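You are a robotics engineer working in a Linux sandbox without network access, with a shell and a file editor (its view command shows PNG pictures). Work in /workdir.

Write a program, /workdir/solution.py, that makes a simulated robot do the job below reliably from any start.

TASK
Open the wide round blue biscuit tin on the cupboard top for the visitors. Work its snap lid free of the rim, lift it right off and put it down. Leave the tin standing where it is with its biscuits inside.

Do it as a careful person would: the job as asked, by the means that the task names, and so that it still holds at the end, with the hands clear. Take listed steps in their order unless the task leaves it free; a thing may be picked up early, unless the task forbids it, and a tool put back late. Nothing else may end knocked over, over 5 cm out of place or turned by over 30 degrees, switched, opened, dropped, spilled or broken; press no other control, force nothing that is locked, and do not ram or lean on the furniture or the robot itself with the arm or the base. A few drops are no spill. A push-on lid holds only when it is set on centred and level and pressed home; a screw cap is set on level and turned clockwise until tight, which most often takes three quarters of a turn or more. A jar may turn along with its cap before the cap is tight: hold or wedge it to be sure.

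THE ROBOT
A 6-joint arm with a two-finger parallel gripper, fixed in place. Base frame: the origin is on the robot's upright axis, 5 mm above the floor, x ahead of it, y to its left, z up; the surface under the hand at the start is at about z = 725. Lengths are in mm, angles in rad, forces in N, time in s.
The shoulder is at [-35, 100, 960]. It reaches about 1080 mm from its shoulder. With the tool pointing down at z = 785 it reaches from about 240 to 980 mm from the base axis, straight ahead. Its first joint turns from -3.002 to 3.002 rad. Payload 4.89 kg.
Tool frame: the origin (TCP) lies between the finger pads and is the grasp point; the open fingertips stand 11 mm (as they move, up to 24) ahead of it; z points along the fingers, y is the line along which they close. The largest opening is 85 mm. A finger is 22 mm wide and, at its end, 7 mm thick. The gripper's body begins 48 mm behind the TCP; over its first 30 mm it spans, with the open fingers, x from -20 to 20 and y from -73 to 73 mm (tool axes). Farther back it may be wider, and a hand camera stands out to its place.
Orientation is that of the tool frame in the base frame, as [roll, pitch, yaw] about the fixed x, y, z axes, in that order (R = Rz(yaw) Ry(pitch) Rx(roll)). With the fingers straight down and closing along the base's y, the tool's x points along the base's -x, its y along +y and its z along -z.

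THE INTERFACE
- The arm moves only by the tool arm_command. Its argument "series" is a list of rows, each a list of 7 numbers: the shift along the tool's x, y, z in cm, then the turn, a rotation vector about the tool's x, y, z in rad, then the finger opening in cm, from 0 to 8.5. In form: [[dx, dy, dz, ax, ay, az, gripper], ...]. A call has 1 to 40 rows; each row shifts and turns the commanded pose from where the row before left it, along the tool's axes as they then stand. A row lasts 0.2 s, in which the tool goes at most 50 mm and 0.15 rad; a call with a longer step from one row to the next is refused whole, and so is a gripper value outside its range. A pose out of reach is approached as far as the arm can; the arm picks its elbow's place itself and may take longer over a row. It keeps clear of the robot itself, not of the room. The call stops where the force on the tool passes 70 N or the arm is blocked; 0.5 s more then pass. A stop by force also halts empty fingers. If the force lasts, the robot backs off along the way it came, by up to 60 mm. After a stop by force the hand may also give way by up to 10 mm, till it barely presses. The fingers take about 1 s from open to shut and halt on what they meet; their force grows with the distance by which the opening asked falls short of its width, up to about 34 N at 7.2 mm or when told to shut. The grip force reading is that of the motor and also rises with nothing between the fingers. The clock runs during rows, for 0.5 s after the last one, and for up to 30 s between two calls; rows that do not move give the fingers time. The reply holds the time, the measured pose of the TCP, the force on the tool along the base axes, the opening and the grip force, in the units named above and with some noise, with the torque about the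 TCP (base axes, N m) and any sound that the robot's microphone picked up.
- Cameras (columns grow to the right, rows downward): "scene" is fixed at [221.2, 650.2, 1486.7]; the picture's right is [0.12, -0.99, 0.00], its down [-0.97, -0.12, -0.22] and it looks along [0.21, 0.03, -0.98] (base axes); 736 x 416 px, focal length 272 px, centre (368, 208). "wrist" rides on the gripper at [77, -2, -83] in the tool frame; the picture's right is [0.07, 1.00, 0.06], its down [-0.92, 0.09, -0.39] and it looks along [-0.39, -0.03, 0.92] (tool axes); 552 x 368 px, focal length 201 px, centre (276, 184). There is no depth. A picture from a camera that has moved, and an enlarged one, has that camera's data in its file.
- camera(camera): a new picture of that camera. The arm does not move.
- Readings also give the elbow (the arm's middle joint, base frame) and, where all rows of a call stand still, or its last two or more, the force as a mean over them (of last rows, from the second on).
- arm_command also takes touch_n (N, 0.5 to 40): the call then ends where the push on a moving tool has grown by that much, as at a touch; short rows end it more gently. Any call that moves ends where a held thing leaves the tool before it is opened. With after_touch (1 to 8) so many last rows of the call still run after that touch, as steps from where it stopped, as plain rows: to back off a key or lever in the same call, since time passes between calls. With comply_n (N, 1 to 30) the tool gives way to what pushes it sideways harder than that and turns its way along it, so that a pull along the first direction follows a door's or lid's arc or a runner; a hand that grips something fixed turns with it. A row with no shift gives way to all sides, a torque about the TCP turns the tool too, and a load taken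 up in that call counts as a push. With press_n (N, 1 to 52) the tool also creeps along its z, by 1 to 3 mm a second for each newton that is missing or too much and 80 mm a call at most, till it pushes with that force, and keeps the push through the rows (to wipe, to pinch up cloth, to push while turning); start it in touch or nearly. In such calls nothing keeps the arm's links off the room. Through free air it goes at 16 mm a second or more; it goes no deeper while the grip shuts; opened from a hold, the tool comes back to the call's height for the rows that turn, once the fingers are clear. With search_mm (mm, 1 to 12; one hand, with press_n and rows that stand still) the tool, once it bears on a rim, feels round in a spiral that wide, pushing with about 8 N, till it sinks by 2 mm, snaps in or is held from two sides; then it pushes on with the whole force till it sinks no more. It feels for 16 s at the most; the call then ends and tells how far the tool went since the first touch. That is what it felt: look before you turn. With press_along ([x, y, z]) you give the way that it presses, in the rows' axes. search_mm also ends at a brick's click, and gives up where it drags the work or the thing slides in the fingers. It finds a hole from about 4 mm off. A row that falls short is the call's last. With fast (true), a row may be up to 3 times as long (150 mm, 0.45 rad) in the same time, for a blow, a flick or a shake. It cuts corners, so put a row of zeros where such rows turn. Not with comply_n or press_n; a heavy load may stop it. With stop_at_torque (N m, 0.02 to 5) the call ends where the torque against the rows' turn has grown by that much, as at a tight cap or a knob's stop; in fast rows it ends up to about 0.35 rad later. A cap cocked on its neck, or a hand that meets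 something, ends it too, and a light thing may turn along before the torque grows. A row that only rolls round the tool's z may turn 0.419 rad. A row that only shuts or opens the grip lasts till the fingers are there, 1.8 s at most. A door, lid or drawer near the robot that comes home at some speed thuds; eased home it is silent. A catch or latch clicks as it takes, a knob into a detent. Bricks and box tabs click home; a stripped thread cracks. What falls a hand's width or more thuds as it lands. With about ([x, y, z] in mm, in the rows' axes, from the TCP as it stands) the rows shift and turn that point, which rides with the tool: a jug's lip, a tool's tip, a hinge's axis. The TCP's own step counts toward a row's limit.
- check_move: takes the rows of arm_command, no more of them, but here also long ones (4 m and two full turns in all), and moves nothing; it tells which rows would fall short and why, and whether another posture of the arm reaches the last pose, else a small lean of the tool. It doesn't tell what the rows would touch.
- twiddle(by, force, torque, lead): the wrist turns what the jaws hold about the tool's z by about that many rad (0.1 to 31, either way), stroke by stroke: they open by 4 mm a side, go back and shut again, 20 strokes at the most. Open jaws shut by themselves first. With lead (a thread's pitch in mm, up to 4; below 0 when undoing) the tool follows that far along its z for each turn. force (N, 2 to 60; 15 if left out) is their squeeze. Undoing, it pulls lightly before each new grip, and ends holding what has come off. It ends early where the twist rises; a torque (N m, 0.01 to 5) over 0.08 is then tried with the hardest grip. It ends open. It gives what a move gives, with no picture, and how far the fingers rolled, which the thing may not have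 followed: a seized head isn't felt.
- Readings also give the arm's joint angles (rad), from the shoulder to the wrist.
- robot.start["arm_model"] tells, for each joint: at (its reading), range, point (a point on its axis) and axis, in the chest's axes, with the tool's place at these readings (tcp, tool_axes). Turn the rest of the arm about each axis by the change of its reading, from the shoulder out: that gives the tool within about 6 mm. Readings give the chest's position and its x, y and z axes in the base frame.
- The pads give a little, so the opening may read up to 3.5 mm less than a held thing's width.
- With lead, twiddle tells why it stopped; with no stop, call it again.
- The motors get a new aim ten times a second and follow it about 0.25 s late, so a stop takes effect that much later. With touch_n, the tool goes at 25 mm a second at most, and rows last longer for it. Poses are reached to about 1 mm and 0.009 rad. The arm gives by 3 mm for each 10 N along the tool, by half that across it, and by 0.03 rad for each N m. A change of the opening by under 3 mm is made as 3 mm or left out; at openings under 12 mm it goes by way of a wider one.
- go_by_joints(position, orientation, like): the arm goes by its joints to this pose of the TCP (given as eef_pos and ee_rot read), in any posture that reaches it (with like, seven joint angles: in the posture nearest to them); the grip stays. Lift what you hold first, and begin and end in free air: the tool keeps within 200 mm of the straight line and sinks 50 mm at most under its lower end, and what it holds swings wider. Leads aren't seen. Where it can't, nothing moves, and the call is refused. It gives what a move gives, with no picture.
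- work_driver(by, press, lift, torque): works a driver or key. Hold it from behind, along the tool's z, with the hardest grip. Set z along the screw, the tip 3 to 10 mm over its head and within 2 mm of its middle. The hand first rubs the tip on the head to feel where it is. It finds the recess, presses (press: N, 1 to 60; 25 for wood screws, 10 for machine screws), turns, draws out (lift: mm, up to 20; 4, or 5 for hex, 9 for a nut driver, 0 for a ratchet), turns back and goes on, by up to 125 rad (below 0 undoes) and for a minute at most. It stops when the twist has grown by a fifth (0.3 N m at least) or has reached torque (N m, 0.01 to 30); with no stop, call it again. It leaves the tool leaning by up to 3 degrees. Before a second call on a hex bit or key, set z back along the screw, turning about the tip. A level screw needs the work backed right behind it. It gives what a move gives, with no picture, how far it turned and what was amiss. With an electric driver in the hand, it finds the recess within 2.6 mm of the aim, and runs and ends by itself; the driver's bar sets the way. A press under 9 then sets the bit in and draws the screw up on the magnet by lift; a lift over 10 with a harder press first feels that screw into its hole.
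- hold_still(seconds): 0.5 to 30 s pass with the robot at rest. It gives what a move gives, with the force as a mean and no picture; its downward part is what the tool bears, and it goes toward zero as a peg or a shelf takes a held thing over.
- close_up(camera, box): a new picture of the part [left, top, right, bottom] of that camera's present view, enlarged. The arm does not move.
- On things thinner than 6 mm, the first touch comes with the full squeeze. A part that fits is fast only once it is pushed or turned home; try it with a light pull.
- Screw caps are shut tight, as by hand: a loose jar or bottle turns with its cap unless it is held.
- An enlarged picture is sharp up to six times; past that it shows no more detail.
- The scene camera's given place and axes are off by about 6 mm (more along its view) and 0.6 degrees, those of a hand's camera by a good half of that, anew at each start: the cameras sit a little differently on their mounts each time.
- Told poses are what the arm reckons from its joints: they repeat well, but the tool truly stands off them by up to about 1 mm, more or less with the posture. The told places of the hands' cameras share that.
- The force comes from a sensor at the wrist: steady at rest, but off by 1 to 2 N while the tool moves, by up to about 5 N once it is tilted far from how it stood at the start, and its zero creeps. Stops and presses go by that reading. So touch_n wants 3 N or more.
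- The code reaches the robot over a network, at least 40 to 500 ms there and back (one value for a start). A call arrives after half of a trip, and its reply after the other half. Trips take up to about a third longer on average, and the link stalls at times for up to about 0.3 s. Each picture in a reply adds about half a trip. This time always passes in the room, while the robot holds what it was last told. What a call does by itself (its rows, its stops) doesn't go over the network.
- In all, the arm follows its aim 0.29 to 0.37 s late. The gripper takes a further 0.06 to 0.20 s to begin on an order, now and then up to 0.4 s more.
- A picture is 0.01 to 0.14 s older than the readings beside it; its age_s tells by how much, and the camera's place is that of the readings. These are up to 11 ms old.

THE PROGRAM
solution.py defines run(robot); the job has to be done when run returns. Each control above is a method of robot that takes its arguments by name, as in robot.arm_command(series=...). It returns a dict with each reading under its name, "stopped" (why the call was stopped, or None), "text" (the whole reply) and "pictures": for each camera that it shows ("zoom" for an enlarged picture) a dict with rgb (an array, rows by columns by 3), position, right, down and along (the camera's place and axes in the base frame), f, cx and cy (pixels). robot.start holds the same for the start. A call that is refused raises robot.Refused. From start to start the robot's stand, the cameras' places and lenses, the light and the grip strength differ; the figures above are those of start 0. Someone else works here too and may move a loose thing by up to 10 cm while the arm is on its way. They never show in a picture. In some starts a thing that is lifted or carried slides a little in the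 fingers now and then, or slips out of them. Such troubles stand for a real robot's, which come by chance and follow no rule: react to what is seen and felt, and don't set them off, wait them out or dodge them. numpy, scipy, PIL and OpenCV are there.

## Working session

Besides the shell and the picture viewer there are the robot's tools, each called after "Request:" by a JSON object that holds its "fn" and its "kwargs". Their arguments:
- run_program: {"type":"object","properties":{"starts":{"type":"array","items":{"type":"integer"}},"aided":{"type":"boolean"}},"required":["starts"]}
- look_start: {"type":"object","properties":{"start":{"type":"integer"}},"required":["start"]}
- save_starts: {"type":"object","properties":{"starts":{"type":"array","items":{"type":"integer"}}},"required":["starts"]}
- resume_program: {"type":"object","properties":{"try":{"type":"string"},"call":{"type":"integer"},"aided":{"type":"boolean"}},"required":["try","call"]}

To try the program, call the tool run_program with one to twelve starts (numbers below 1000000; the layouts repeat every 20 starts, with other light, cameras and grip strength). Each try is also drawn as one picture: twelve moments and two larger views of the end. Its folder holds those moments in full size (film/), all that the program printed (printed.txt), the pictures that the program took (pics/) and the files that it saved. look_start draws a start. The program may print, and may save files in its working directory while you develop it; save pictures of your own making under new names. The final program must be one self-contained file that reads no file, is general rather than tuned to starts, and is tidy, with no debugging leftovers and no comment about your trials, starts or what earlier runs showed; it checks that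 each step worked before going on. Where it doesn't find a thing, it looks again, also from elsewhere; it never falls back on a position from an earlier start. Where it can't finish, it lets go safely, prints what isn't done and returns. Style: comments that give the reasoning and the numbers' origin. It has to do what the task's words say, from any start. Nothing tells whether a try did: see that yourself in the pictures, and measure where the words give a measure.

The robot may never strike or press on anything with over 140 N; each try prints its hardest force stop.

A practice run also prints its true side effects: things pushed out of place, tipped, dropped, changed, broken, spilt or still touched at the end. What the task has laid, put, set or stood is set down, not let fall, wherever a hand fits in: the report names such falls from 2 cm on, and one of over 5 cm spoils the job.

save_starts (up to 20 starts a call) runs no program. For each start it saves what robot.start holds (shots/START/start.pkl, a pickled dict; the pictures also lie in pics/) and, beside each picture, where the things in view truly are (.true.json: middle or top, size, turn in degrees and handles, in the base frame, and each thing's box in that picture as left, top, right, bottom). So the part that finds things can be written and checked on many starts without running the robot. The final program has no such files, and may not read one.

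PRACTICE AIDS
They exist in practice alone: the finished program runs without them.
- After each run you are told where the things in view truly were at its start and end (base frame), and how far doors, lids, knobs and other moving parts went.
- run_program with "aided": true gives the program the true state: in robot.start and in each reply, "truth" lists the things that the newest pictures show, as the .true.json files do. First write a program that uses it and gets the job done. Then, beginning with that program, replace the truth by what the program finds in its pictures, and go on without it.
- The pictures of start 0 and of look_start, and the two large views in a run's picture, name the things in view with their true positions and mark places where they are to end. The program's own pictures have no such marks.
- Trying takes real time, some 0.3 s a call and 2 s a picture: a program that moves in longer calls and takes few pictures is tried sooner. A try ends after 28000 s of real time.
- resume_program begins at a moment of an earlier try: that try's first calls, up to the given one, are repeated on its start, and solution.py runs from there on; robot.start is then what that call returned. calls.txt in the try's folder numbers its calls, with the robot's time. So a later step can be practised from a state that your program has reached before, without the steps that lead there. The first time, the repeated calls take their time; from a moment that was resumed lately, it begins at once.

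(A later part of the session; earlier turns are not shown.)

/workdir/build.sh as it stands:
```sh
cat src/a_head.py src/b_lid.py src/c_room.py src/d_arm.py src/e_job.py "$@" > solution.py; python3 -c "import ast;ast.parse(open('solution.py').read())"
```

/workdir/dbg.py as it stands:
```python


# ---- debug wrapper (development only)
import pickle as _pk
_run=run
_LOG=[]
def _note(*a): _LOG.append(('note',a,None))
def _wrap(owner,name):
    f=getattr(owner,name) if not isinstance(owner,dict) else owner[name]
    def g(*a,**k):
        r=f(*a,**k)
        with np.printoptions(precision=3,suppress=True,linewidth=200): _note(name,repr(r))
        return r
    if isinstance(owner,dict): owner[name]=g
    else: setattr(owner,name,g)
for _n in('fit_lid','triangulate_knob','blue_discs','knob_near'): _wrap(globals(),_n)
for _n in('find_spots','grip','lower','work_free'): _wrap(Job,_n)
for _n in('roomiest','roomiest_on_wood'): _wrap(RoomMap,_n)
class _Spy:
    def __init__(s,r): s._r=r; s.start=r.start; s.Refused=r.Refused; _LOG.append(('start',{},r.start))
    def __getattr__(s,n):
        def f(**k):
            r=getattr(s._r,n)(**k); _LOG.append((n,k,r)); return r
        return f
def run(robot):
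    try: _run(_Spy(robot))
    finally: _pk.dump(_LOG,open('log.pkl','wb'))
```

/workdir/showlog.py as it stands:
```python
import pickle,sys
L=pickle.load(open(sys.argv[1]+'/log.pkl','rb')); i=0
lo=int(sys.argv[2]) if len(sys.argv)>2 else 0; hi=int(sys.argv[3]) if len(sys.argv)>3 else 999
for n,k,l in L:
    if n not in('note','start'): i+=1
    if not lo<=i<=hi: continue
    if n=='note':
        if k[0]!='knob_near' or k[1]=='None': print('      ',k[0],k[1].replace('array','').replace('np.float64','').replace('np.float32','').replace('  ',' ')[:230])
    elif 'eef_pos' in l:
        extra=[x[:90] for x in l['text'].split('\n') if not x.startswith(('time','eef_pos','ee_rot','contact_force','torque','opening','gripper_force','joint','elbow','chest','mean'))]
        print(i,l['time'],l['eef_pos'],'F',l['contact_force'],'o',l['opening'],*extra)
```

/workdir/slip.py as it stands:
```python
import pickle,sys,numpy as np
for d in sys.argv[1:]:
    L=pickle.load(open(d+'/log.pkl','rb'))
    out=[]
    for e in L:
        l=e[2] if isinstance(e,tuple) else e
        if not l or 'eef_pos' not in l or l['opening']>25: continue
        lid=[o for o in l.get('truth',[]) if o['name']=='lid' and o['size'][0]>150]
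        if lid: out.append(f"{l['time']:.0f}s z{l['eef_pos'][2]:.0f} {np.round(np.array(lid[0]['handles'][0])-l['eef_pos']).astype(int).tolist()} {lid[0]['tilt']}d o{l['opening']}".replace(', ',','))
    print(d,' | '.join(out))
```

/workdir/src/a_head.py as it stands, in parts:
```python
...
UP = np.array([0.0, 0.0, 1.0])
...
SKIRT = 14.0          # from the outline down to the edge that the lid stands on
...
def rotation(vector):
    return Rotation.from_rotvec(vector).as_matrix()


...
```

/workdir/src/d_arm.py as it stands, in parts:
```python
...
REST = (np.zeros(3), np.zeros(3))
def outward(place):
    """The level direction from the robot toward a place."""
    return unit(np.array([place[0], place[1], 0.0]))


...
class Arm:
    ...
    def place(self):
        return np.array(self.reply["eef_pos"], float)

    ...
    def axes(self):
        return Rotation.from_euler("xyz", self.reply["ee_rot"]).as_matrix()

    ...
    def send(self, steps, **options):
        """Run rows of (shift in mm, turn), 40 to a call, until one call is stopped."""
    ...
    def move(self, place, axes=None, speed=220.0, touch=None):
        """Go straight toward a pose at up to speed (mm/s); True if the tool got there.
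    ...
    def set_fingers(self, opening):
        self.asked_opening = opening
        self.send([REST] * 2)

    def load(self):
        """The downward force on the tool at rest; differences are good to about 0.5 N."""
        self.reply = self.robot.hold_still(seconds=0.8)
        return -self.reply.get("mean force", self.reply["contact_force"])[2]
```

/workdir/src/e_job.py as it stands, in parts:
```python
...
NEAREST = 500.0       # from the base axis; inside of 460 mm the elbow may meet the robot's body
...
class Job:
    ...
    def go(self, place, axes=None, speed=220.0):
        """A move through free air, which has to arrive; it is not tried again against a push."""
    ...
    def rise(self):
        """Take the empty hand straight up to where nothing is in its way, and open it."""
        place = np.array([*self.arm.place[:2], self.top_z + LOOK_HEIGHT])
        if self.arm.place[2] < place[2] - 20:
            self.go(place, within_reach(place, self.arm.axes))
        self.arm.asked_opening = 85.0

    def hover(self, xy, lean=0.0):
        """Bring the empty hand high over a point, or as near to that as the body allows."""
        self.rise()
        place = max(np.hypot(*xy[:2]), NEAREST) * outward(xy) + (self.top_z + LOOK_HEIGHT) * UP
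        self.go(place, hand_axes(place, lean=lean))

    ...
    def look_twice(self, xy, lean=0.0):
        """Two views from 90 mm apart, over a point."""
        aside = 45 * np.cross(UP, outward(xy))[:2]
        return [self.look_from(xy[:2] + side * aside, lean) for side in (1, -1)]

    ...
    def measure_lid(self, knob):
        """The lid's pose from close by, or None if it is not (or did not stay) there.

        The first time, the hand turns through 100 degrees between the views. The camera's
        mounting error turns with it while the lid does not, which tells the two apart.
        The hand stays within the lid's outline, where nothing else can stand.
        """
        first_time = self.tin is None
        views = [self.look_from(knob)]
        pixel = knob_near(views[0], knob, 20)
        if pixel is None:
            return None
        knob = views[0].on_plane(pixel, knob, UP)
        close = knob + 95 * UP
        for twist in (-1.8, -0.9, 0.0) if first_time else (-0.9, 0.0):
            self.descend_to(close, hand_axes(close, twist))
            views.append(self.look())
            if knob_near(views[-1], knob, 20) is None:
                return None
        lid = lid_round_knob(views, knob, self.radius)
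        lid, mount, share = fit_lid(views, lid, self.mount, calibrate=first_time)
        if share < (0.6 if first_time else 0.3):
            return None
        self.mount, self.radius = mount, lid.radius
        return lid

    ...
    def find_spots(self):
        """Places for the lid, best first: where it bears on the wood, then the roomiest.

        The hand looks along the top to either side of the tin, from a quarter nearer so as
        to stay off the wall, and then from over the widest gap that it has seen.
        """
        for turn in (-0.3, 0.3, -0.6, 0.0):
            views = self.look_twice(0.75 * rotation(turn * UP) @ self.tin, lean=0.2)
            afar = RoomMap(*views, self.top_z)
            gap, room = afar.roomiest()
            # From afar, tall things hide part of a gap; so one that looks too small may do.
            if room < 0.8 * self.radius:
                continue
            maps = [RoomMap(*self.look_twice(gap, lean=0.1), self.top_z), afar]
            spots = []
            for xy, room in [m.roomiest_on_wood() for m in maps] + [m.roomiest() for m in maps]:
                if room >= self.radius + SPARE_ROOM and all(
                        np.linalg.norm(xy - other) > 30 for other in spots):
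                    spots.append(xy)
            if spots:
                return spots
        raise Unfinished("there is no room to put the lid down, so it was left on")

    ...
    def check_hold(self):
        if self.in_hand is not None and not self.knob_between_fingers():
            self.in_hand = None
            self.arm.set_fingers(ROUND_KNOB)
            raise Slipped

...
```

View /workdir/v.png

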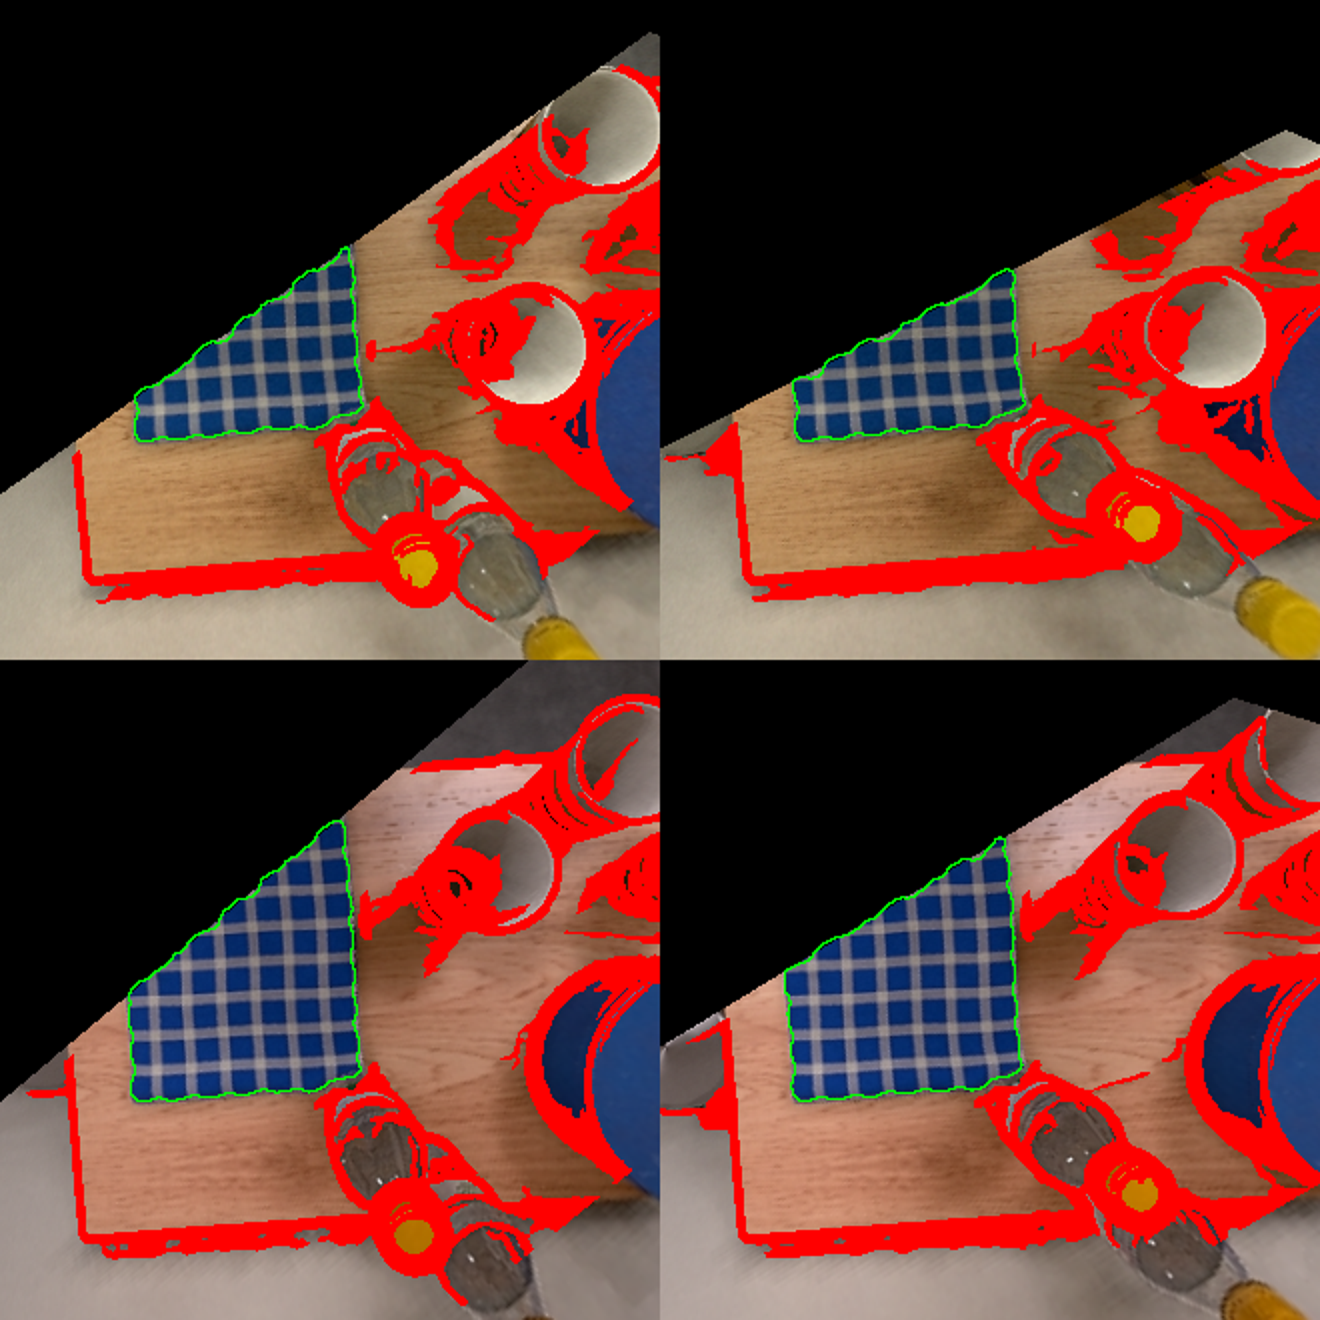

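```bash
cd /workdir && python3 - <<'E'
import pickle,glob,numpy as np
from scipy.spatial.transform import Rotation
S=[(s,pickle.load(open(f'shots/{s}/start.pkl','rb'))) for s in range(20)]
S+=[(d[-2:],pickle.load(open(d+'/log.pkl','rb'))[0][2]) for d in ['runs/009_start20','runs/009_start25','runs/009_start31','runs/009_start34']]
for s,st in S:
    A=Rotation.from_euler('xyz',st['ee_rot']).as_matrix(); P=st['pictures']['wrist']
    al=np.array(P['along'])@A; t=np.degrees(np.arctan2(-al[0],al[2])); h=np.degrees(np.arctan(P['cy']/P['f']))
    print(s,np.round((np.array(P['position'])-st['eef_pos'])@A),'tilt',round(t),'side',round(np.degrees(np.arcsin(al[1]))),'f',round(P['f']),np.array(P['rgb']).shape,'near edge',round(t-h))
E
```

```text
0 [ 78.  -1. -83.] tilt 23 side -2 f 201 (368, 552, 3) near edge -20
1 [ 80.   5. -80.] tilt 25 side 4 f 176 (368, 552, 3) near edge -21
2 [ 80.  -2. -80.] tilt 23 side 3 f 184 (368, 552, 3) near edge -22
3 [ 78.  -6. -84.] tilt 21 side 0 f 185 (368, 552, 3) near edge -23
4 [ 84.   5. -82.] tilt 22 side -3 f 195 (368, 552, 3) near edge -21
5 [ 83.   1. -82.] tilt 29 side 1 f 204 (368, 552, 3) near edge -13
6 [ 78.  -5. -83.] tilt 28 side -3 f 196 (368, 552, 3) near edge -15
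7 [ 84.  -4. -78.] tilt 24 side -4 f 191 (368, 552, 3) near edge -20
8 [ 81.   2. -82.] tilt 24 side -1 f 192 (368, 552, 3) near edge -20
9 [ 79.  -3. -80.] tilt 24 side -1 f 213 (368, 552, 3) near edge -17
10 [ 87.   5. -83.] tilt 25 side 1 f 194 (368, 552, 3) near edge -18
11 [ 84.   3. -80.] tilt 26 side -3 f 194 (368, 552, 3) near edge -17
12 [ 86.   6. -85.] tilt 27 side -2 f 185 (368, 552, 3) near edge -18
13 [ 83.  -3. -81.] tilt 27 side 3 f 218 (368, 552, 3) near edge -13
14 [ 77.  -1. -82.] tilt 22 side 3 f 186 (368, 552, 3) near edge -23
15 [ 78.  -2. -80.] tilt 26 side 2 f 183 (368, 552, 3) near edge -19
16 [ 85.  -3. -82.] tilt 24 side 0 f 174 (368, 552, 3) near edge -23
17 [ 82.  -4. -80.] tilt 25 side -1 f 215 (368, 552, 3) near edge -16
18 [ 83.  -2. -79.] tilt 25 side -1 f 179 (368, 552, 3) near edge -21
19 [ 85.  -2. -83.] tilt 28 side 3 f 175 (368, 552, 3) near edge -19
20 [ 78.  -1. -79.] tilt 30 side 3 f 176 (368, 552, 3) near edge -17
25 [ 78.   6. -82.] tilt 25 side -1 f 203 (368, 552, 3) near edge -17
31 [ 81.   2. -81.] tilt 27 side -1 f 212 (368, 552, 3) near edge -14
34 [ 81.   6. -82.] tilt 21 side -3 f 186 (368, 552, 3) near edge -23
```

```bash
cd /workdir && python3 - <<'E'
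s=open('src/e_job.py').read()
s=s.replace('''        The hand looks along the top to either side of the tin, from a quarter nearer so as
        to stay off the wall, and then from over the widest gap that it has seen.
''','''        The hand looks over the top to either side of the tin, from near the robot so as to
        stay off the wall, and then from above the widest gap that it has seen.
''')
s=s.replace("views = self.look_twice(0.75 * rotation(turn * UP) @ self.tin, lean=0.2)","views = self.look_twice(NEAREST * rotation(turn * UP) @ outward(self.tin), lean=0.2)")
s=s.replace("self.look_twice(gap, lean=0.1)","self.look_twice(gap)")
s=s.replace("share < (0.6 if first_time else 0.3)","share < (0.5 if first_time else 0.3)")
open('src/e_job.py','w').write(s)
E
cat > fault.py <<'E'


# ---- fault injection (development only), chosen by the start's hand position
_run2=run
def run(robot):
    p=np.array(robot.start['eef_pos'])
    def near(x,y): return np.hypot(p[0]-x,p[1]-y)<3
    fs=Job.find_spots
    if near(384.6,493.9):      # 0: first spot has a bottle under the lid's edge
        Job.find_spots=lambda s:(lambda q:[q[0]+[0,55]]+q)(fs(s))
    if near(321.9,415.6):      # 1: first spot grazes the bottle's shoulder
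        Job.find_spots=lambda s:(lambda q:[q[0]+[0,38]]+q)(fs(s))
    if near(356.4,446.5):      # 2: no spot -> give up
        lo=Job.lower
        Job.lower=lambda s,xy,h: False if h==SKIRT else lo(s,xy,h)
    if near(560.8,1.4) or near(59.5,608.4):   # 3, 4: lid lost over the tin
        wf=Job.work_free; n=[0]
        def w(s):
            wf(s); n[0]+=1
            if n[0]==1:
                if near(59.5,608.4): s.arm.move(s.arm.place+[-14,5,15],speed=20)
                s.arm.set_fingers(30); s.arm.set_fingers(0); s.check_hold()
        Job.work_free=w
    if near(535.5,164.2):      # 5: tin "moved" while the hand is away
        g=Job.grip; n=[0]
        def gg(s,lid):
            n[0]+=1
            return g(s,replace(lid,centre=lid.centre+[-60,30,0]) if n[0]==1 else lid)
        Job.grip=gg
    _run2(robot)
E
sh build.sh dbg.py fault.py
```

```text
(no output)
```

Request:
{"fn": "run_program", "kwargs": {"starts": [0,1,2,3,4,5], "aided": true}}

```text
start 0: the program ran to its end; ended at 190 s after 83 calls; force stops 0; side effects: none; picture: runs/012_start0/film.png
truly, at the start (base frame, mm): biscuit tin middle [580.0, 634.0, 767.0], turned -92.0 degrees; lid middle [586.0, 476.0, 935.0], turned -60.0 degrees; lid middle [584.0, 358.0, 935.0], turned -132.0 degrees; paper cup middle [342.0, 570.0, 781.0], turned -165.0 degrees; paper cup middle [464.0, 438.0, 781.0], turned 13.0 degrees; water bottle middle [586.0, 476.0, 831.0], turned -60.0 degrees; water bottle middle [584.0, 358.0, 831.0], turned -132.0 degrees; lid middle [580.0, 634.0, 813.0], turned -92.0 degrees; paper cup middle [394.0, 702.0, 781.0], turned -16.0 degrees; tea towel middle [405.0, 262.0, 728.0], its own corners [[243.0, 383.0, 722.0], [245.0, 378.0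, 725.0], [251.0, 379.0, 729.0], [256.0, 379.0, 731.0]], 27% lying open
truly, at the end (base frame, mm): biscuit tin middle [580.0, 634.0, 767.0], turned -92.0 degrees; lid middle [584.0, 358.0, 935.0], turned -132.0 degrees; lid middle [586.0, 476.0, 935.0], turned -60.0 degrees; water bottle middle [584.0, 358.0, 831.0], turned -132.0 degrees; lid middle [577.0, 198.0, 746.0], turned -93.0 degrees; water bottle middle [586.0, 476.0, 831.0], turned -60.0 degrees; tea towel middle [405.0, 263.0, 728.0], its own corners [[243.0, 383.0, 723.0], [245.0, 378.0, 726.0], [251.0, 379.0, 729.0], [256.0, 379.0, 731.0]], 26% lying open; paper cup middle [464.0, 438.0, 781.0], turned 13.0 degrees
The tin stands open in its place, and its lid lies on the cupboard top.

start 1: the program ran to its end; ended at 124 s after 68 calls; force stops 0; side effects: none; picture: runs/012_start1/film.png
truly, at the start (base frame, mm): biscuit tin middle [517.0, 646.0, 765.0], turned -89.0 degrees; lid middle [537.0, 371.0, 933.0], turned -129.0 degrees; paper cup middle [365.0, 473.0, 779.0], turned 61.0 degrees; paper cup middle [287.0, 578.0, 779.0], turned -147.0 degrees; water bottle middle [537.0, 371.0, 829.0], turned -129.0 degrees; lid middle [616.0, 488.0, 933.0], turned -26.0 degrees; tea towel middle [364.0, 265.0, 725.0], its own corners [[195.0, 376.0, 720.0], [197.0, 372.0, 723.0], [203.0, 373.0, 727.0], [208.0, 373.0, 729.0]], 27% lying open; water bottle middle [616.0, 488.0, 829.0], turned -26.0 degrees; lid middle [517.0, 646.0, 811.0], turned -89.0 degrees; paper cup middle [314.0, 702.0, 779.0], turned -26.0 degrees
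truly, at the end (base frame, mm): biscuit tin middle [517.0, 646.0, 765.0], turned -89.0 degrees; lid middle [536.0, 376.0, 933.0], turned -129.0 degrees; lid middle [616.0, 488.0, 933.0], turned -26.0 degrees; water bottle middle [536.0, 376.0, 829.0], turned -129.0 degrees; lid middle [537.0, 242.0, 744.0], turned -89.0 degrees; water bottle middle [616.0, 488.0, 829.0], turned -26.0 degrees; tea towel middle [365.0, 270.0, 725.0], its own corners [[194.0, 376.0, 722.0], [195.0, 372.0, 724.0], [202.0, 373.0, 727.0], [207.0, 373.0, 729.0]], 26% lying open; paper cup middle [365.0, 473.0, 779.0], turned 61.0 degrees
The tin stands open in its place, and its lid lies on the cupboard top.

start 2: the program ran to its end; ended at 143 s after 72 calls; force stops 0; side effects: none; picture: runs/012_start2/film.png
truly, at the start (base frame, mm): biscuit tin middle [521.0, 636.0, 771.0], turned -88.0 degrees; lid middle [547.0, 362.0, 939.0], turned -128.0 degrees; lid middle [595.0, 495.0, 939.0], turned -70.0 degrees; paper cup middle [431.0, 484.0, 785.0], turned 28.0 degrees; paper cup middle [323.0, 528.0, 785.0], turned 171.0 degrees; water bottle middle [547.0, 362.0, 835.0], turned -128.0 degrees; water bottle middle [595.0, 495.0, 835.0], turned -70.0 degrees; lid middle [521.0, 636.0, 817.0], turned -88.0 degrees; paper cup middle [344.0, 669.0, 785.0], turned -37.0 degrees; tea towel middle [376.0, 252.0, 732.0], its own corners [[205.0, 360.0, 726.0], [207.0, 355.0, 729.0], [213.0, 356.0, 733.0], [218.0, 357.0, 735.0]], 27% lying open
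truly, at the end (base frame, mm): lid middle [595.0, 495.0, 939.0], turned -70.0 degrees; lid middle [522.0, 637.0, 818.0], turned -88.0 degrees; lid middle [547.0, 362.0, 939.0], turned -128.0 degrees; water bottle middle [595.0, 495.0, 835.0], turned -70.0 degrees; lid middle [554.0, 828.0, 836.0], turned -88.0 degrees; paper cup middle [431.0, 484.0, 785.0], turned 28.0 degrees; paper cup middle [344.0, 669.0, 785.0], turned -37.0 degrees; tea tin middle [554.0, 828.0, 785.0], turned -88.0 degrees; paper cup middle [323.0, 528.0, 785.0], turned 171.0 degrees; water bottle middle [547.0, 362.0, 835.0], turned -128.0 degrees; teaspoon middle [363.0, 853.0, 736.0], turned -22.0 degrees; sugar bowl lid middle [569.0, 966.0, 805.0], turned -138.0 degrees
Not done: no place was free for the lid.

start 3: the program ran to its end; ended at 228 s after 117 calls; force stops 0; side effects: none; picture: runs/012_start3/film.png
truly, at the start (base frame, mm): biscuit tin middle [603.0, 606.0, 781.0], turned -95.0 degrees; lid middle [594.0, 331.0, 948.0], turned -135.0 degrees; water bottle middle [594.0, 331.0, 845.0], turned -135.0 degrees; lid middle [673.0, 410.0, 948.0], turned -119.0 degrees
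truly, at the end (base frame, mm): biscuit tin middle [603.0, 606.0, 781.0], turned -95.0 degrees; lid middle [594.0, 331.0, 948.0], turned -135.0 degrees; lid middle [673.0, 410.0, 948.0], turned -119.0 degrees; water bottle middle [594.0, 331.0, 845.0], turned -135.0 degrees; lid middle [577.0, 172.0, 759.0], turned -95.0 degrees; water bottle middle [673.0, 410.0, 845.0], turned -119.0 degrees; tea towel middle [411.0, 246.0, 741.0], its own corners [[254.0, 372.0, 738.0], [255.0, 368.0, 740.0], [262.0, 368.0, 742.0], [266.0, 368.0, 745.0]], 26% lying open; paper cup middle [494.0, 428.0, 795.0], turned 16.0 degrees
The lid slipped out of the fingers; looking for it again.
The tin stands open in its place, and its lid lies on the cupboard top.

start 4: the program ran to its end; ended at 182 s after 91 calls; force stops 0; side effects: none; picture: runs/012_start4/film.png
truly, at the start (base frame, mm): biscuit tin middle [489.0, 672.0, 766.0], turned -84.0 degrees; paper cup middle [284.0, 709.0, 780.0], turned 9.0 degrees; paper cup middle [331.0, 599.0, 780.0], turned -136.0 degrees; paper cup middle [354.0, 472.0, 780.0], turned 78.0 degrees; teaspoon middle [309.0, 809.0, 731.0], turned -24.0 degrees
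truly, at the end (base frame, mm): biscuit tin middle [489.0, 672.0, 766.0], turned -84.0 degrees; lid middle [534.0, 401.0, 934.0], turned -124.0 degrees; water bottle middle [534.0, 401.0, 830.0], turned -124.0 degrees; lid middle [569.0, 534.0, 934.0], turned -45.0 degrees; lid middle [548.0, 240.0, 745.0], turned -83.0 degrees; water bottle middle [569.0, 534.0, 830.0], turned -45.0 degrees; tea towel middle [371.0, 281.0, 727.0], its own corners [[193.0, 375.0, 723.0], [195.0, 371.0, 725.0], [201.0, 373.0, 728.0], [206.0, 373.0, 730.0]], 26% lying open; paper cup middle [354.0, 472.0, 780.0], turned 78.0 degrees
The lid slipped out of the fingers; looking for it again.
The tin stands open in its place, and its lid lies on the cupboard top.

start 5: the program ran to its end; ended at 157 s after 78 calls; force stops 0; side effects: none; picture: runs/012_start5/film.png
truly, at the start (base frame, mm): biscuit tin middle [506.0, 731.0, 780.0], turned -84.0 degrees; lid middle [551.0, 459.0, 947.0], turned -124.0 degrees; water bottle middle [551.0, 459.0, 844.0], turned -124.0 degrees; tea towel middle [388.0, 337.0, 740.0], its own corners [[210.0, 432.0, 735.0], [212.0, 428.0, 737.0], [218.0, 430.0, 741.0], [223.0, 430.0, 743.0]], 27% lying open; lid middle [561.0, 575.0, 947.0], turned -51.0 degrees
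truly, at the end (base frame, mm): biscuit tin middle [506.0, 730.0, 780.0], turned -84.0 degrees; lid middle [551.0, 459.0, 947.0], turned -124.0 degrees; lid middle [561.0, 575.0, 947.0], turned -51.0 degrees; water bottle middle [551.0, 459.0, 844.0], turned -124.0 degrees; lid middle [567.0, 295.0, 758.0], turned -84.0 degrees; water bottle middle [561.0, 575.0, 844.0], turned -51.0 degrees; tea towel middle [388.0, 339.0, 740.0], its own corners [[210.0, 432.0, 734.0], [212.0, 428.0, 737.0], [218.0, 430.0, 742.0], [223.0, 430.0, 743.0]], 25% lying open; paper cup middle [419.0, 570.0, 793.0], turned 67.0 degrees
The tin stands open in its place, and its lid lies on the cupboard top.
```

```bash
cd /workdir && python3 summ.py runs/012_* | grep -v things | cut -c1-260; python3 showlog.py runs/012_start3 38 96| cut -c1-130 | grep -v fit_lid; python3 slip.py runs/012_start0
```

```text
== runs/012_start0 t 189.4 calls 84 The tin stands open in its place, and its lid lies on the cupboard top.
  rooms :[454, 239], 152 _on_:[577, 184], 102 _on_:[574, 199], 115 :[381, 246], 156 :[454, 239], 152
  shares [0.91, 0.7, 0.61, 0.6, 0.61, 0.52, 0.57, 0.56, 0.53, 0.62, 0.57, 0.57, 0.57, 0.54, 0.51, 0.53, 0.56, 0.55] heard [(39, 'heard: pop')]
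  tin [580.0, 634.0, 767.0] [196.0, 196.0, 85.0] [725.0, 810.0] lid end [577.0, 198.0, 746.0] tilt 2 max tilt 9 clear 27 water bottle
== runs/012_start1 t 123.8 calls 69 The tin stands open in its place, and its lid lies on the cupboard top.
  rooms :[437, 233], 141 _on_:[536, 205 ], 109 _on_:[537, 209], 118 :[408, 241 ], 152 :[437, 233], 141
  shares [0.91, 0.66, 0.62, 0.55, 0.6, 0.61, 0.61, 0.61, 0.53, 0.55] heard [(40, 'heard: pop')]
  tin [517.0, 646.0, 765.0] [196.0, 196.0, 85.0] [723.0, 808.0] lid end [537.0, 242.0, 744.0] tilt 2 max tilt 2 clear -4 water bottle
== runs/012_start2 t 143.1 calls 73 Not done: no place was free for the lid.
  rooms :[429, 228], 149 _on_:[551, 197], 110 _on_:[549, 202], 117 :[349, 245], 168 :[429, 228], 149
  shares [0.88, 0.63, 0.62, 0.62, 0.66, 0.66, 0.6, 0.61, 0.62, 0.65, 0.65, 0.64, 0.65, 0.65] heard [(40, 'heard: pop'), (70, 'heard: snap')]
  tin [521.0, 636.0, 771.0] [196.0, 196.0, 85.0] [729.0, 814.0] lid end [522.0, 637.0, 818.0] tilt 0 max tilt 0 clear 27 water bottle
== runs/012_start3 t 227.2 calls 118 The lid slipped out of the fingers; looking for it again.
The tin stands open in its place, and its lid lies on the cupboard top.
  rooms :[432, 220], 151 _on_:[578, 160], 104 _on_:[576, 172], 118 :[398, 236], 166 :[432, 220], 151
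  shares [0.88, 0.88, 0.61, 0.59, 0.58, 0.62, 0.55, 0.53, 0.53] heard [(39, 'heard: pop'), (42, 'heard: snap'), (47, 'heard: pop'), (53, 'heard: snap'), (57, 'heard: pop'), (63, 'heard: snap'), (67, 'heard: pop')]
  tin [603.0, 606.0, 781.0] [196.0, 196.0, 85.0] [738.0, 823.0] lid end [577.0, 172.0, 759.0] tilt 2 max tilt 2 clear 27 water bottle
== runs/012_start4 t 182.0 calls 92 The lid slipped out of the fingers; looking for it again.
The tin stands open in its place, and its lid lies on the cupboard top.
  rooms :[421, 262], 152 _on_:[552, 221], 96 _on_:[547, 240], 118 :[446, 265], 153 :[421, 262], 152
  shares [0.9, 0.8, 0.65, 0.57, 0.57, 0.61, 0.6, 0.53, 0.55] heard [(40, 'heard: pop')]
  tin [489.0, 672.0, 766.0] [196.0, 196.0, 85.0] [724.0, 809.0] lid end [548.0, 240.0, 745.0] tilt 2 max tilt 7 clear 29 water bottle
== runs/012_start5 t 156.2 calls 79 The tin stands open in its place, and its lid lies on the cupboard top.
  rooms :[412, 362 ], 155 _on_:[566, 296], 115 _on_:[566, 298 ], 118 :[418, 330], 164 :[412, 362 ], 155
  shares [0.89, 0.9, 0.67, 0.62, 0.62, 0.67, 0.62, 0.6, 0.57] heard [(54, 'heard: pop')]
  tin [506.0, 731.0, 780.0] [196.0, 196.0, 85.0] [737.0, 822.0] lid end [567.0, 295.0, 758.0] tilt 2 max tilt 2 clear 32 water bottle
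38 73.8 [602.6, 607.3, 852.6] F [-1.0, -0.8, 0.6] o 20.4
       grip True
39 76.3 [602.3, 607.1, 858.6] F [-0.4, -0.2, -2.4] o 20.4 heard: pop
40 77.8 [602.3, 607.1, 858.5] F [-0.7, -0.1, -2.6] o 20.4
41 79.7 [602.6, 607.1, 853.9] F [0.5, -0.5, 1.9] o 20.4
42 81.4 [602.4, 607.2, 852.5] F [-0.4, -1.5, 1.9] o 20.4 heard: snap
43 83.2 [602.6, 607.3, 852.5] F [-1.8, -2.8, 2.5] o 20.4
44 84.9 [602.9, 607.6, 852.6] F [-0.3, -0.1, 2.2] o 20.4
45 86.8 [602.4, 607.1, 852.6] F [-0.2, -3.7, 3.1] o 20.4
46 88.5 [602.6, 607.5, 852.6] F [-0.6, -4.0, 2.4] o 20.4
47 90.3 [602.5, 607.6, 857.5] F [-0.5, -0.5, -2.3] o 20.4 heard: pop
48 91.9 [602.6, 607.6, 857.5] F [-0.4, -0.4, -2.4] o 20.4
49 94.3 [603.0, 607.9, 872.4] F [-0.9, -0.1, -2.5] o 20.4
50 95.9 [603.0, 607.9, 872.3] F [-0.9, 0.1, -2.5] o 20.4
51 99.1 [602.2, 606.9, 853.8] F [0.1, 0.8, 1.2] o 20.4
52 100.8 [602.3, 607.4, 854.1] F [0.7, -1.0, 4.6] o 20.4
53 102.7 [602.6, 607.0, 852.6] F [-1.3, 0.6, 5.2] o 20.4 heard: snap
54 104.4 [602.8, 607.2, 852.5] F [0.9, -0.5, 4.7] o 20.4
55 106.3 [602.5, 606.8, 852.5] F [-1.3, -2.8, 5.6] o 20.4
56 107.7 [602.6, 607.0, 852.5] F [-1.7, -3.2, 4.8] o 20.4
57 109.4 [602.7, 608.4, 856.0] F [-0.5, -0.1, -1.6] o 20.4 heard: pop
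58 111.0 [602.7, 608.4, 856.1] F [-0.5, -0.2, -1.6] o 20.4
59 113.5 [602.4, 607.7, 872.4] F [-0.7, -0.7, -2.4] o 20.4
60 115.0 [602.4, 607.7, 872.4] F [-0.8, -0.7, -2.4] o 20.4
61 118.3 [602.2, 607.5, 853.5] F [-0.1, -0.5, 2.4] o 20.4
62 120.0 [602.4, 607.5, 853.4] F [-1.5, 1.9, 4.1] o 20.4
63 121.8 [602.6, 607.2, 852.2] F [-0.9, -1.2, 3.3] o 20.4 heard: snap
64 123.5 [602.8, 607.4, 852.2] F [-0.7, -0.9, 3.2] o 20.4
65 125.4 [602.4, 606.9, 852.2] F [0.7, -0.6, 2.9] o 20.4
66 127.0 [602.5, 607.1, 852.2] F [-0.1, -1.3, -0.4] o 20.4
67 128.7 [602.7, 607.3, 858.0] F [-0.8, 0.1, -2.0] o 20.4 heard: pop
68 130.3 [602.7, 607.3, 858.1] F [-0.8, 0.0, -2.0] o 20.4
69 132.6 [602.7, 607.3, 872.5] F [-0.5, -0.2, -1.6] o 20.4
70 134.1 [602.7, 607.3, 872.5] F [-0.4, -0.5, -1.6] o 20.4
       work_free None
71 135.8 [602.6, 607.2, 872.5] F [0.1, -0.5, -0.9] o 29.9
72 137.7 [602.6, 607.2, 872.4] F [-0.2, -0.6, -0.5] o 0.0
73 139.5 [602.6, 607.2, 872.4] F [-0.1, -0.5, -0.7] o 40.0
74 142.4 [602.3, 607.7, 1093.0] F [-0.1, 0.1, -0.4] o 40.0
75 144.3 [542.7, 611.1, 1092.8] F [0.3, 0.2, -0.3] o 84.8
77 146.7 [606.4, 546.5, 1093.9] F [-1.2, 0.0, -0.6] o 84.8
       triangulate_knob ([602.898, 606.337, 838.612])
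79 148.9 [602.4, 606.8, 1092.7] F [-0.2, -1.0, -0.6] o 84.8
81 152.8 [603.3, 606.3, 934.4] F [-0.5, -0.1, 0.1] o 84.8
83 156.6 [603.4, 606.3, 933.8] F [-0.3, 0.3, -0.3] o 84.8
85 158.8 [602.2, 606.4, 934.0] F [0.0, 0.1, -0.4] o 84.8
86 160.9 [602.6, 606.5, 888.8] F [-0.8, -0.4, -0.1] o 40.0
88 163.6 [602.0, 606.5, 865.5] F [-1.4, 0.3, 0.1] o 40.0
89 166.2 [602.3, 606.5, 852.1] F [-0.3, 0.0, 0.0] o 40.0
90 167.8 [602.3, 606.5, 852.2] F [-0.2, 0.1, 0.2] o 40.0
91 169.2 [602.2, 606.5, 852.1] F [-0.5, 0.2, 0.1] o 27.2
92 170.9 [602.3, 606.5, 852.2] F [-0.1, -0.1, 0.3] o 20.4
       grip True
93 173.6 [602.2, 606.4, 858.0] F [-1.3, 0.8, -1.6] o 20.4
94 175.2 [602.2, 606.4, 858.0] F [-1.3, 0.6, -1.7] o 20.4
95 177.4 [602.4, 606.3, 872.0] F [-0.5, -0.5, -1.7] o 20.4
96 179.0 [602.4, 606.3, 872.0] F [-0.6, -0.5, -1.8] o 20.4
       work_free None
runs/012_start0 86s z840 [-1,0,-15] 0d o21.1 | 88s z845 [0,0,-14] 0d o21.1 | 90s z845 [0,0,-15] 0d o21.1 | 93s z860 [-1,0,-14] 0d o21.1 | 94s z860 [-1,0,-14] 0d o21.1 | 98s z1041 [0,0,-15] 0d o21.1 | 105s z1042 [-1,0,-16] 0d o21.1 | 110s z979 [0,0,-16] 9d o20.3 | 114s z1040 [-2,-1,-15] 0d o20.3 | 119s z981 [-3,-1,-16] 4d o20.3 | 123s z1040 [-3,-2,-15] 2d o20.3 | 126s z1042 [-3,-2,-16] 0d o20.3 | 128s z1042 [-3,-2,-16] 0d o20.3 | 134s z980 [-4,-2,-16] 4d o20.3 | 138s z1043 [-3,0,-16] 0d o20.3 | 142s z981 [-4,-1,-16] 0d o20.3 | 147s z919 [-4,-1,-16] 0d o20.3 | 152s z858 [-4,-1,-17] 0d o20.3 | 157s z796 [-4,0,-17] 5d o20.0 | 161s z858 [-5,1,-17] 0d o20.0 | 166s z797 [-4,1,-17] 0d o20.0 | 171s z776 [-5,1,-17] 1d o20.0
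```

```bash
cd /workdir && python3 showlog.py runs/012_start3 32 38 | cut -c1-120; cat > probe_snap.py <<'E'


_run2=run
def run(robot):
    def w(s):
        a=s.arm; z0=a.place[2]; out=[round(a.load()-s.empty_load,1)]
        if 'pop' in a.reply['text']: out.append('pop0')
        for i in range(30):
            a.send([(a.axes.T@UP*0.25,np.zeros(3)),REST,REST,REST])
            out.append(round(-a.reply.get('mean force',a.reply['contact_force'])[2]-s.empty_load,1))
            if 'pop' in a.reply['text']: out.append('pop'); break
        print('pull',round(a.place[2]-z0,1),*out)
        a.move(a.place+20*UP,speed=15); print('lid',round(a.load()-s.empty_load,2),[k for k in a.reply]if z0<841 else '')
    Job.work_free=w
    def c(s,lid):
        a=s.arm; out=outward(s.tin); p=s.tin-97*np.array([1.0,0,0]); A=rotation(np.pi/2*UP)@np.diag([-1.,1,-1])
        s.hover(p); a.asked_opening=25; s.go(p+120*UP,A); s.go(p+0*UP,A,speed=60); e=a.load(); a.set_fingers(0)
        r=[]
        for i in range(4): a.move(a.place+12*UP,speed=20); r.append(round(a.load()-e,1))
        print('tin',r,[(o['foot_top_z'],o['tilt']) for o in a.reply['truth'] if o['name']=='biscuit tin'],round(s.top_z))
        a.move(p,speed=20,touch=6); a.set_fingers(25); s.rise()
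    Job.check_result=c
    _run2(robot)
E
sh build.sh dbg.py probe_snap.py
```

```text
32 63.8 [601.6, 606.6, 889.6] F [-0.4, 0.1, 0.6] o 40.0
34 66.4 [601.3, 606.3, 865.5] F [-0.5, -0.1, 0.3] o 40.0
35 69.1 [602.6, 607.4, 852.5] F [-1.4, -0.5, 0.8] o 40.0
36 70.7 [602.6, 607.4, 852.5] F [-1.3, -0.6, 0.4] o 40.0
37 72.1 [602.6, 607.4, 852.5] F [-1.5, -0.5, 0.7] o 26.9
38 73.8 [602.6, 607.3, 852.6] F [-1.0, -0.8, 0.6] o 20.4
       grip True
```

Request:
{"fn": "run_program", "kwargs": {"starts": [0,3,21,22,23,24], "aided": true}}

```text
start 0: the program ran to its end; ended at 185 s after 77 calls; force stops 0; side effects: none; picture: runs/013_start0/film.png
truly, at the start (base frame, mm): biscuit tin middle [580.0, 634.0, 767.0], turned -92.0 degrees; lid middle [586.0, 476.0, 935.0], turned -60.0 degrees; lid middle [584.0, 358.0, 935.0], turned -132.0 degrees; paper cup middle [342.0, 570.0, 781.0], turned -165.0 degrees; paper cup middle [464.0, 438.0, 781.0], turned 13.0 degrees; water bottle middle [586.0, 476.0, 831.0], turned -60.0 degrees; water bottle middle [584.0, 358.0, 831.0], turned -132.0 degrees; lid middle [580.0, 634.0, 813.0], turned -92.0 degrees; paper cup middle [394.0, 702.0, 781.0], turned -16.0 degrees; tea towel middle [405.0, 262.0, 728.0], its own corners [[243.0, 383.0, 722.0], [245.0, 378.0, 725.0], [251.0, 379.0, 729.0], [256.0, 379.0, 731.0]], 27% lying open
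truly, at the end (base frame, mm): biscuit tin middle [578.0, 638.0, 767.0], turned -90.0 degrees; lid middle [586.0, 476.0, 935.0], turned -60.0 degrees; paper cup middle [394.0, 702.0, 781.0], turned -16.0 degrees; lid middle [584.0, 358.0, 935.0], turned -132.0 degrees; water bottle middle [586.0, 476.0, 831.0], turned -60.0 degrees; paper cup middle [342.0, 570.0, 781.0], turned -165.0 degrees; lid middle [628.0, 822.0, 832.0], turned -92.0 degrees; biscuit middle [527.0, 656.0, 739.0], turned -31.0 degrees; biscuit middle [546.0, 595.0, 739.0], turned 16.0 degrees; biscuit middle [523.0, 657.0, 732.0], turned 94.0 degrees; biscuit middle [543.0, 592.0, 732.0], turned 141.0 degrees; biscuit middle [578.0, 693.0, 739.0], turned -78.0 degrees; paper cup middle [464.0, 438.0, 781.0], turned 13.0 degrees; biscuit middle [629.0, 655.0, 739.0], turned -124.0 degrees; biscuit middle [612.0, 592.0, 732.0], turned -171.0 degrees; tea tin middle [628.0, 822.0, 781.0], turned -92.0 degrees
pull 1.8 -0.1 -0.2 -0.2 0.2 pop
lid 2.12 ['stopped', 'text', 'time', 'eef_pos', 'ee_rot', 'contact_force', 'mean force', 'torque', 'opening', 'gripper_force', 'joint angles', 'elbow', 'chest position', 'chest axes', 'truth', 'pictures']
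tin [5.4, 5.5, 5.6, 5.9] [([768.0, 858.0], 1)] 725

start 3: the program ran to its end; ended at 165 s after 79 calls; force stops 0; side effects: none; picture: runs/013_start3/film.png
truly, at the start (base frame, mm): biscuit tin middle [603.0, 606.0, 781.0], turned -95.0 degrees; lid middle [594.0, 331.0, 948.0], turned -135.0 degrees; water bottle middle [594.0, 331.0, 845.0], turned -135.0 degrees; lid middle [673.0, 410.0, 948.0], turned -119.0 degrees
truly, at the end (base frame, mm): biscuit tin middle [601.0, 613.0, 781.0], turned -90.0 degrees; paper cup middle [417.0, 595.0, 795.0], turned -101.0 degrees; lid middle [594.0, 331.0, 948.0], turned -135.0 degrees; lid middle [660.0, 792.0, 846.0], turned -95.0 degrees; biscuit middle [549.0, 631.0, 753.0], turned -31.0 degrees; biscuit middle [569.0, 571.0, 753.0], turned 16.0 degrees; biscuit middle [546.0, 632.0, 746.0], turned 94.0 degrees; paper cup middle [494.0, 428.0, 795.0], turned 16.0 degrees; biscuit middle [566.0, 567.0, 746.0], turned 141.0 degrees; paper cup middle [364.0, 726.0, 795.0], turned -56.0 degrees; biscuit middle [600.0, 669.0, 753.0], turned -77.0 degrees; water bottle middle [673.0, 410.0, 845.0], turned -119.0 degrees; biscuit middle [652.0, 633.0, 753.0], turned -123.0 degrees; biscuit middle [635.0, 568.0, 746.0], turned -171.0 degrees; tea tin middle [660.0, 792.0, 795.0], turned -95.0 degrees; water bottle middle [594.0, 331.0, 845.0], turned -135.0 degrees
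pull 1.2 -0.4 -0.5 -0.5 -0.5 -0.5 -0.0 pop
lid 2.07 
tin [8.4, 8.8, 9.4, 8.8] [([783.0, 871.0], 1)] 738

start 21: the program ran to its end; ended at 146 s after 78 calls; force stops 0; side effects: none; picture: runs/013_start21/film.png
truly, at the start (base frame, mm): biscuit tin middle [517.0, 646.0, 765.0], turned -89.0 degrees; paper cup middle [365.0, 473.0, 779.0], turned 61.0 degrees; paper cup middle [287.0, 578.0, 779.0], turned -147.0 degrees; paper cup middle [314.0, 702.0, 779.0], turned -26.0 degrees; tea towel middle [364.0, 265.0, 725.0], its own corners [[195.0, 376.0, 720.0], [197.0, 372.0, 723.0], [203.0, 373.0, 727.0], [208.0, 373.0, 729.0]], 27% lying open; water bottle middle [537.0, 371.0, 829.0], turned -129.0 degrees; lid middle [517.0, 646.0, 811.0], turned -89.0 degrees; water bottle middle [616.0, 488.0, 829.0], turned -26.0 degrees
truly, at the end (base frame, mm): biscuit tin middle [515.0, 644.0, 765.0], turned -90.0 degrees; lid middle [616.0, 488.0, 933.0], turned -26.0 degrees; paper cup middle [314.0, 702.0, 779.0], turned -26.0 degrees; lid middle [554.0, 837.0, 830.0], turned -89.0 degrees; paper cup middle [287.0, 578.0, 779.0], turned -147.0 degrees; biscuit middle [463.0, 661.0, 737.0], turned -31.0 degrees; biscuit middle [483.0, 601.0, 737.0], turned 16.0 degrees; biscuit middle [460.0, 663.0, 730.0], turned 94.0 degrees; paper cup middle [365.0, 473.0, 779.0], turned 61.0 degrees; biscuit middle [480.0, 598.0, 730.0], turned 141.0 degrees; biscuit middle [515.0, 698.0, 737.0], turned -78.0 degrees; water bottle middle [616.0, 488.0, 829.0], turned -26.0 degrees; biscuit middle [566.0, 661.0, 737.0], turned -125.0 degrees; biscuit middle [548.0, 597.0, 730.0], turned -172.0 degrees; tea tin middle [554.0, 837.0, 779.0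], turned -89.0 degrees; teaspoon middle [335.0, 821.0, 730.0], turned 18.0 degrees
pull 1.2 -0.2 -0.2 -0.2 -0.1 pop
lid 2.22 ['stopped', 'text', 'time', 'eef_pos', 'ee_rot', 'contact_force', 'mean force', 'torque', 'opening', 'gripper_force', 'joint angles', 'elbow', 'chest position', 'chest axes', 'truth', 'pictures']
tin [5.1, 5.9, 5.5, 5.4] [] 723

start 22: the program ran to its end; ended at 152 s after 81 calls; force stops 0; side effects: none; picture: runs/013_start22/film.png
truly, at the start (base frame, mm): biscuit tin middle [521.0, 637.0, 771.0], turned -88.0 degrees; lid middle [547.0, 362.0, 939.0], turned -128.0 degrees; water bottle middle [547.0, 362.0, 835.0], turned -128.0 degrees; lid middle [595.0, 495.0, 939.0], turned -70.0 degrees; tea towel middle [376.0, 252.0, 732.0], its own corners [[205.0, 360.0, 726.0], [207.0, 355.0, 729.0], [213.0, 356.0, 733.0], [218.0, 357.0, 735.0]], 27% lying open; paper cup middle [431.0, 484.0, 785.0], turned 28.0 degrees; water bottle middle [595.0, 495.0, 835.0], turned -70.0 degrees; paper cup middle [323.0, 528.0, 785.0], turned 171.0 degrees
truly, at the end (base frame, mm): biscuit tin middle [518.0, 633.0, 771.0], turned -90.0 degrees; lid middle [595.0, 495.0, 939.0], turned -70.0 degrees; paper cup middle [340.0, 670.0, 785.0], turned -38.0 degrees; lid middle [554.0, 828.0, 836.0], turned -88.0 degrees; paper cup middle [323.0, 528.0, 785.0], turned 171.0 degrees; paper cup middle [431.0, 484.0, 785.0], turned 28.0 degrees; biscuit middle [467.0, 651.0, 743.0], turned -31.0 degrees; water bottle middle [595.0, 495.0, 835.0], turned -70.0 degrees; biscuit middle [485.0, 590.0, 743.0], turned 16.0 degrees; biscuit middle [463.0, 652.0, 736.0], turned 94.0 degrees; biscuit middle [483.0, 587.0, 736.0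], turned 141.0 degrees; biscuit middle [519.0, 687.0, 743.0], turned -78.0 degrees; biscuit middle [570.0, 648.0, 743.0], turned -126.0 degrees; biscuit middle [551.0, 585.0, 736.0], turned -172.0 degrees; tea tin middle [554.0, 828.0, 785.0], turned -88.0 degrees; water bottle middle [547.0, 362.0, 835.0], turned -128.0 degrees
pull 1.2 -0.3 -0.3 -0.2 -0.3 -0.3 -0.2 2.4 1.4 pop
lid 2.56 
tin [5.7, 5.8, 6.1, 5.5] [([772.0, 862.0], 1)] 728

start 23: the program ran to its end; ended at 153 s after 81 calls; force stops 0; side effects: none; picture: runs/013_start23/film.png
truly, at the start (base frame, mm): biscuit tin middle [603.0, 606.0, 781.0], turned -95.0 degrees; paper cup middle [429.0, 595.0, 795.0], turned -100.0 degrees; paper cup middle [364.0, 726.0, 795.0], turned -56.0 degrees; paper cup middle [494.0, 428.0, 795.0], turned 16.0 degrees; lid middle [594.0, 330.0, 948.0], turned -135.0 degrees; lid middle [673.0, 410.0, 948.0], turned -119.0 degrees; lid middle [603.0, 606.0, 826.0], turned -95.0 degrees
truly, at the end (base frame, mm): biscuit tin middle [600.0, 615.0, 781.0], turned -90.0 degrees; lid middle [673.0, 410.0, 948.0], turned -119.0 degrees; paper cup middle [416.0, 595.0, 795.0], turned -100.0 degrees; lid middle [594.0, 330.0, 948.0], turned -135.0 degrees; lid middle [660.0, 792.0, 846.0], turned -95.0 degrees; biscuit middle [548.0, 632.0, 753.0], turned -31.0 degrees; biscuit middle [568.0, 572.0, 753.0], turned 17.0 degrees; biscuit middle [545.0, 633.0, 746.0], turned 94.0 degrees; paper cup middle [494.0, 428.0, 795.0], turned 16.0 degrees; biscuit middle [565.0, 568.0, 746.0], turned 141.0 degrees; paper cup middle [364.0, 726.0, 795.0], turned -56.0 degrees; biscuit middle [599.0, 670.0, 753.0], turned -77.0 degrees; biscuit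 middle [651.0, 635.0, 753.0], turned -123.0 degrees; water bottle middle [673.0, 410.0, 845.0], turned -119.0 degrees; biscuit middle [634.0, 570.0, 746.0], turned -171.0 degrees; tea tin middle [660.0, 792.0, 795.0], turned -95.0 degrees
pull 1.2 -0.2 -0.2 -0.2 -0.2 -0.2 -0.2 2.6 2.0 pop
lid 1.43 
tin [8.4, 8.5, 8.9, 8.8] [([781.0, 871.0], 1)] 739

start 24: the program ran to its end; ended at 187 s after 82 calls; force stops 0; side effects: none; picture: runs/013_start24/film.png
truly, at the start (base frame, mm): biscuit tin middle [489.0, 672.0, 766.0], turned -84.0 degrees; paper cup middle [354.0, 472.0, 780.0], turned 78.0 degrees; paper cup middle [331.0, 599.0, 780.0], turned -136.0 degrees; paper cup middle [284.0, 709.0, 780.0], turned 9.0 degrees
truly, at the end (base frame, mm): biscuit tin middle [487.0, 663.0, 766.0], turned -90.0 degrees; lid middle [569.0, 534.0, 934.0], turned -45.0 degrees; paper cup middle [331.0, 599.0, 780.0], turned -136.0 degrees; paper cup middle [284.0, 709.0, 780.0], turned 9.0 degrees; lid middle [509.0, 866.0, 831.0], turned -84.0 degrees; lid middle [534.0, 401.0, 934.0], turned -124.0 degrees; biscuit middle [435.0, 680.0, 738.0], turned -31.0 degrees; water bottle middle [569.0, 534.0, 830.0], turned -45.0 degrees; biscuit middle [432.0, 681.0, 731.0], turned 94.0 degrees; biscuit middle [453.0, 618.0, 738.0], turned 15.0 degrees; biscuit middle [488.0, 714.0, 738.0], turned -79.0 degrees; biscuit middle [451.0, 615.0, 731.0], turned 141.0 degrees; paper cup middle [354.0, 472.0, 780.0], turned 78.0 degrees; biscuit middle [538.0, 672.0, 738.0], turned -127.0 degrees; biscuit middle [518.0, 611.0, 731.0], turned -174.0 degrees; teaspoon middle [309.0, 809.0, 731.0], turned -24.0 degrees
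pull 2.4 0.0 0.0 0.0 0.0 0.0 -0.0 0.1 0.8 pop
lid 1.52 ['stopped', 'text', 'time', 'eef_pos', 'ee_rot', 'contact_force', 'mean force', 'torque', 'opening', 'gripper_force', 'joint angles', 'elbow', 'chest position', 'chest axes', 'truth', 'pictures']
tin [4.6, 5.0, 5.1, 4.9] [([764.0, 857.0], 2)] 724
```

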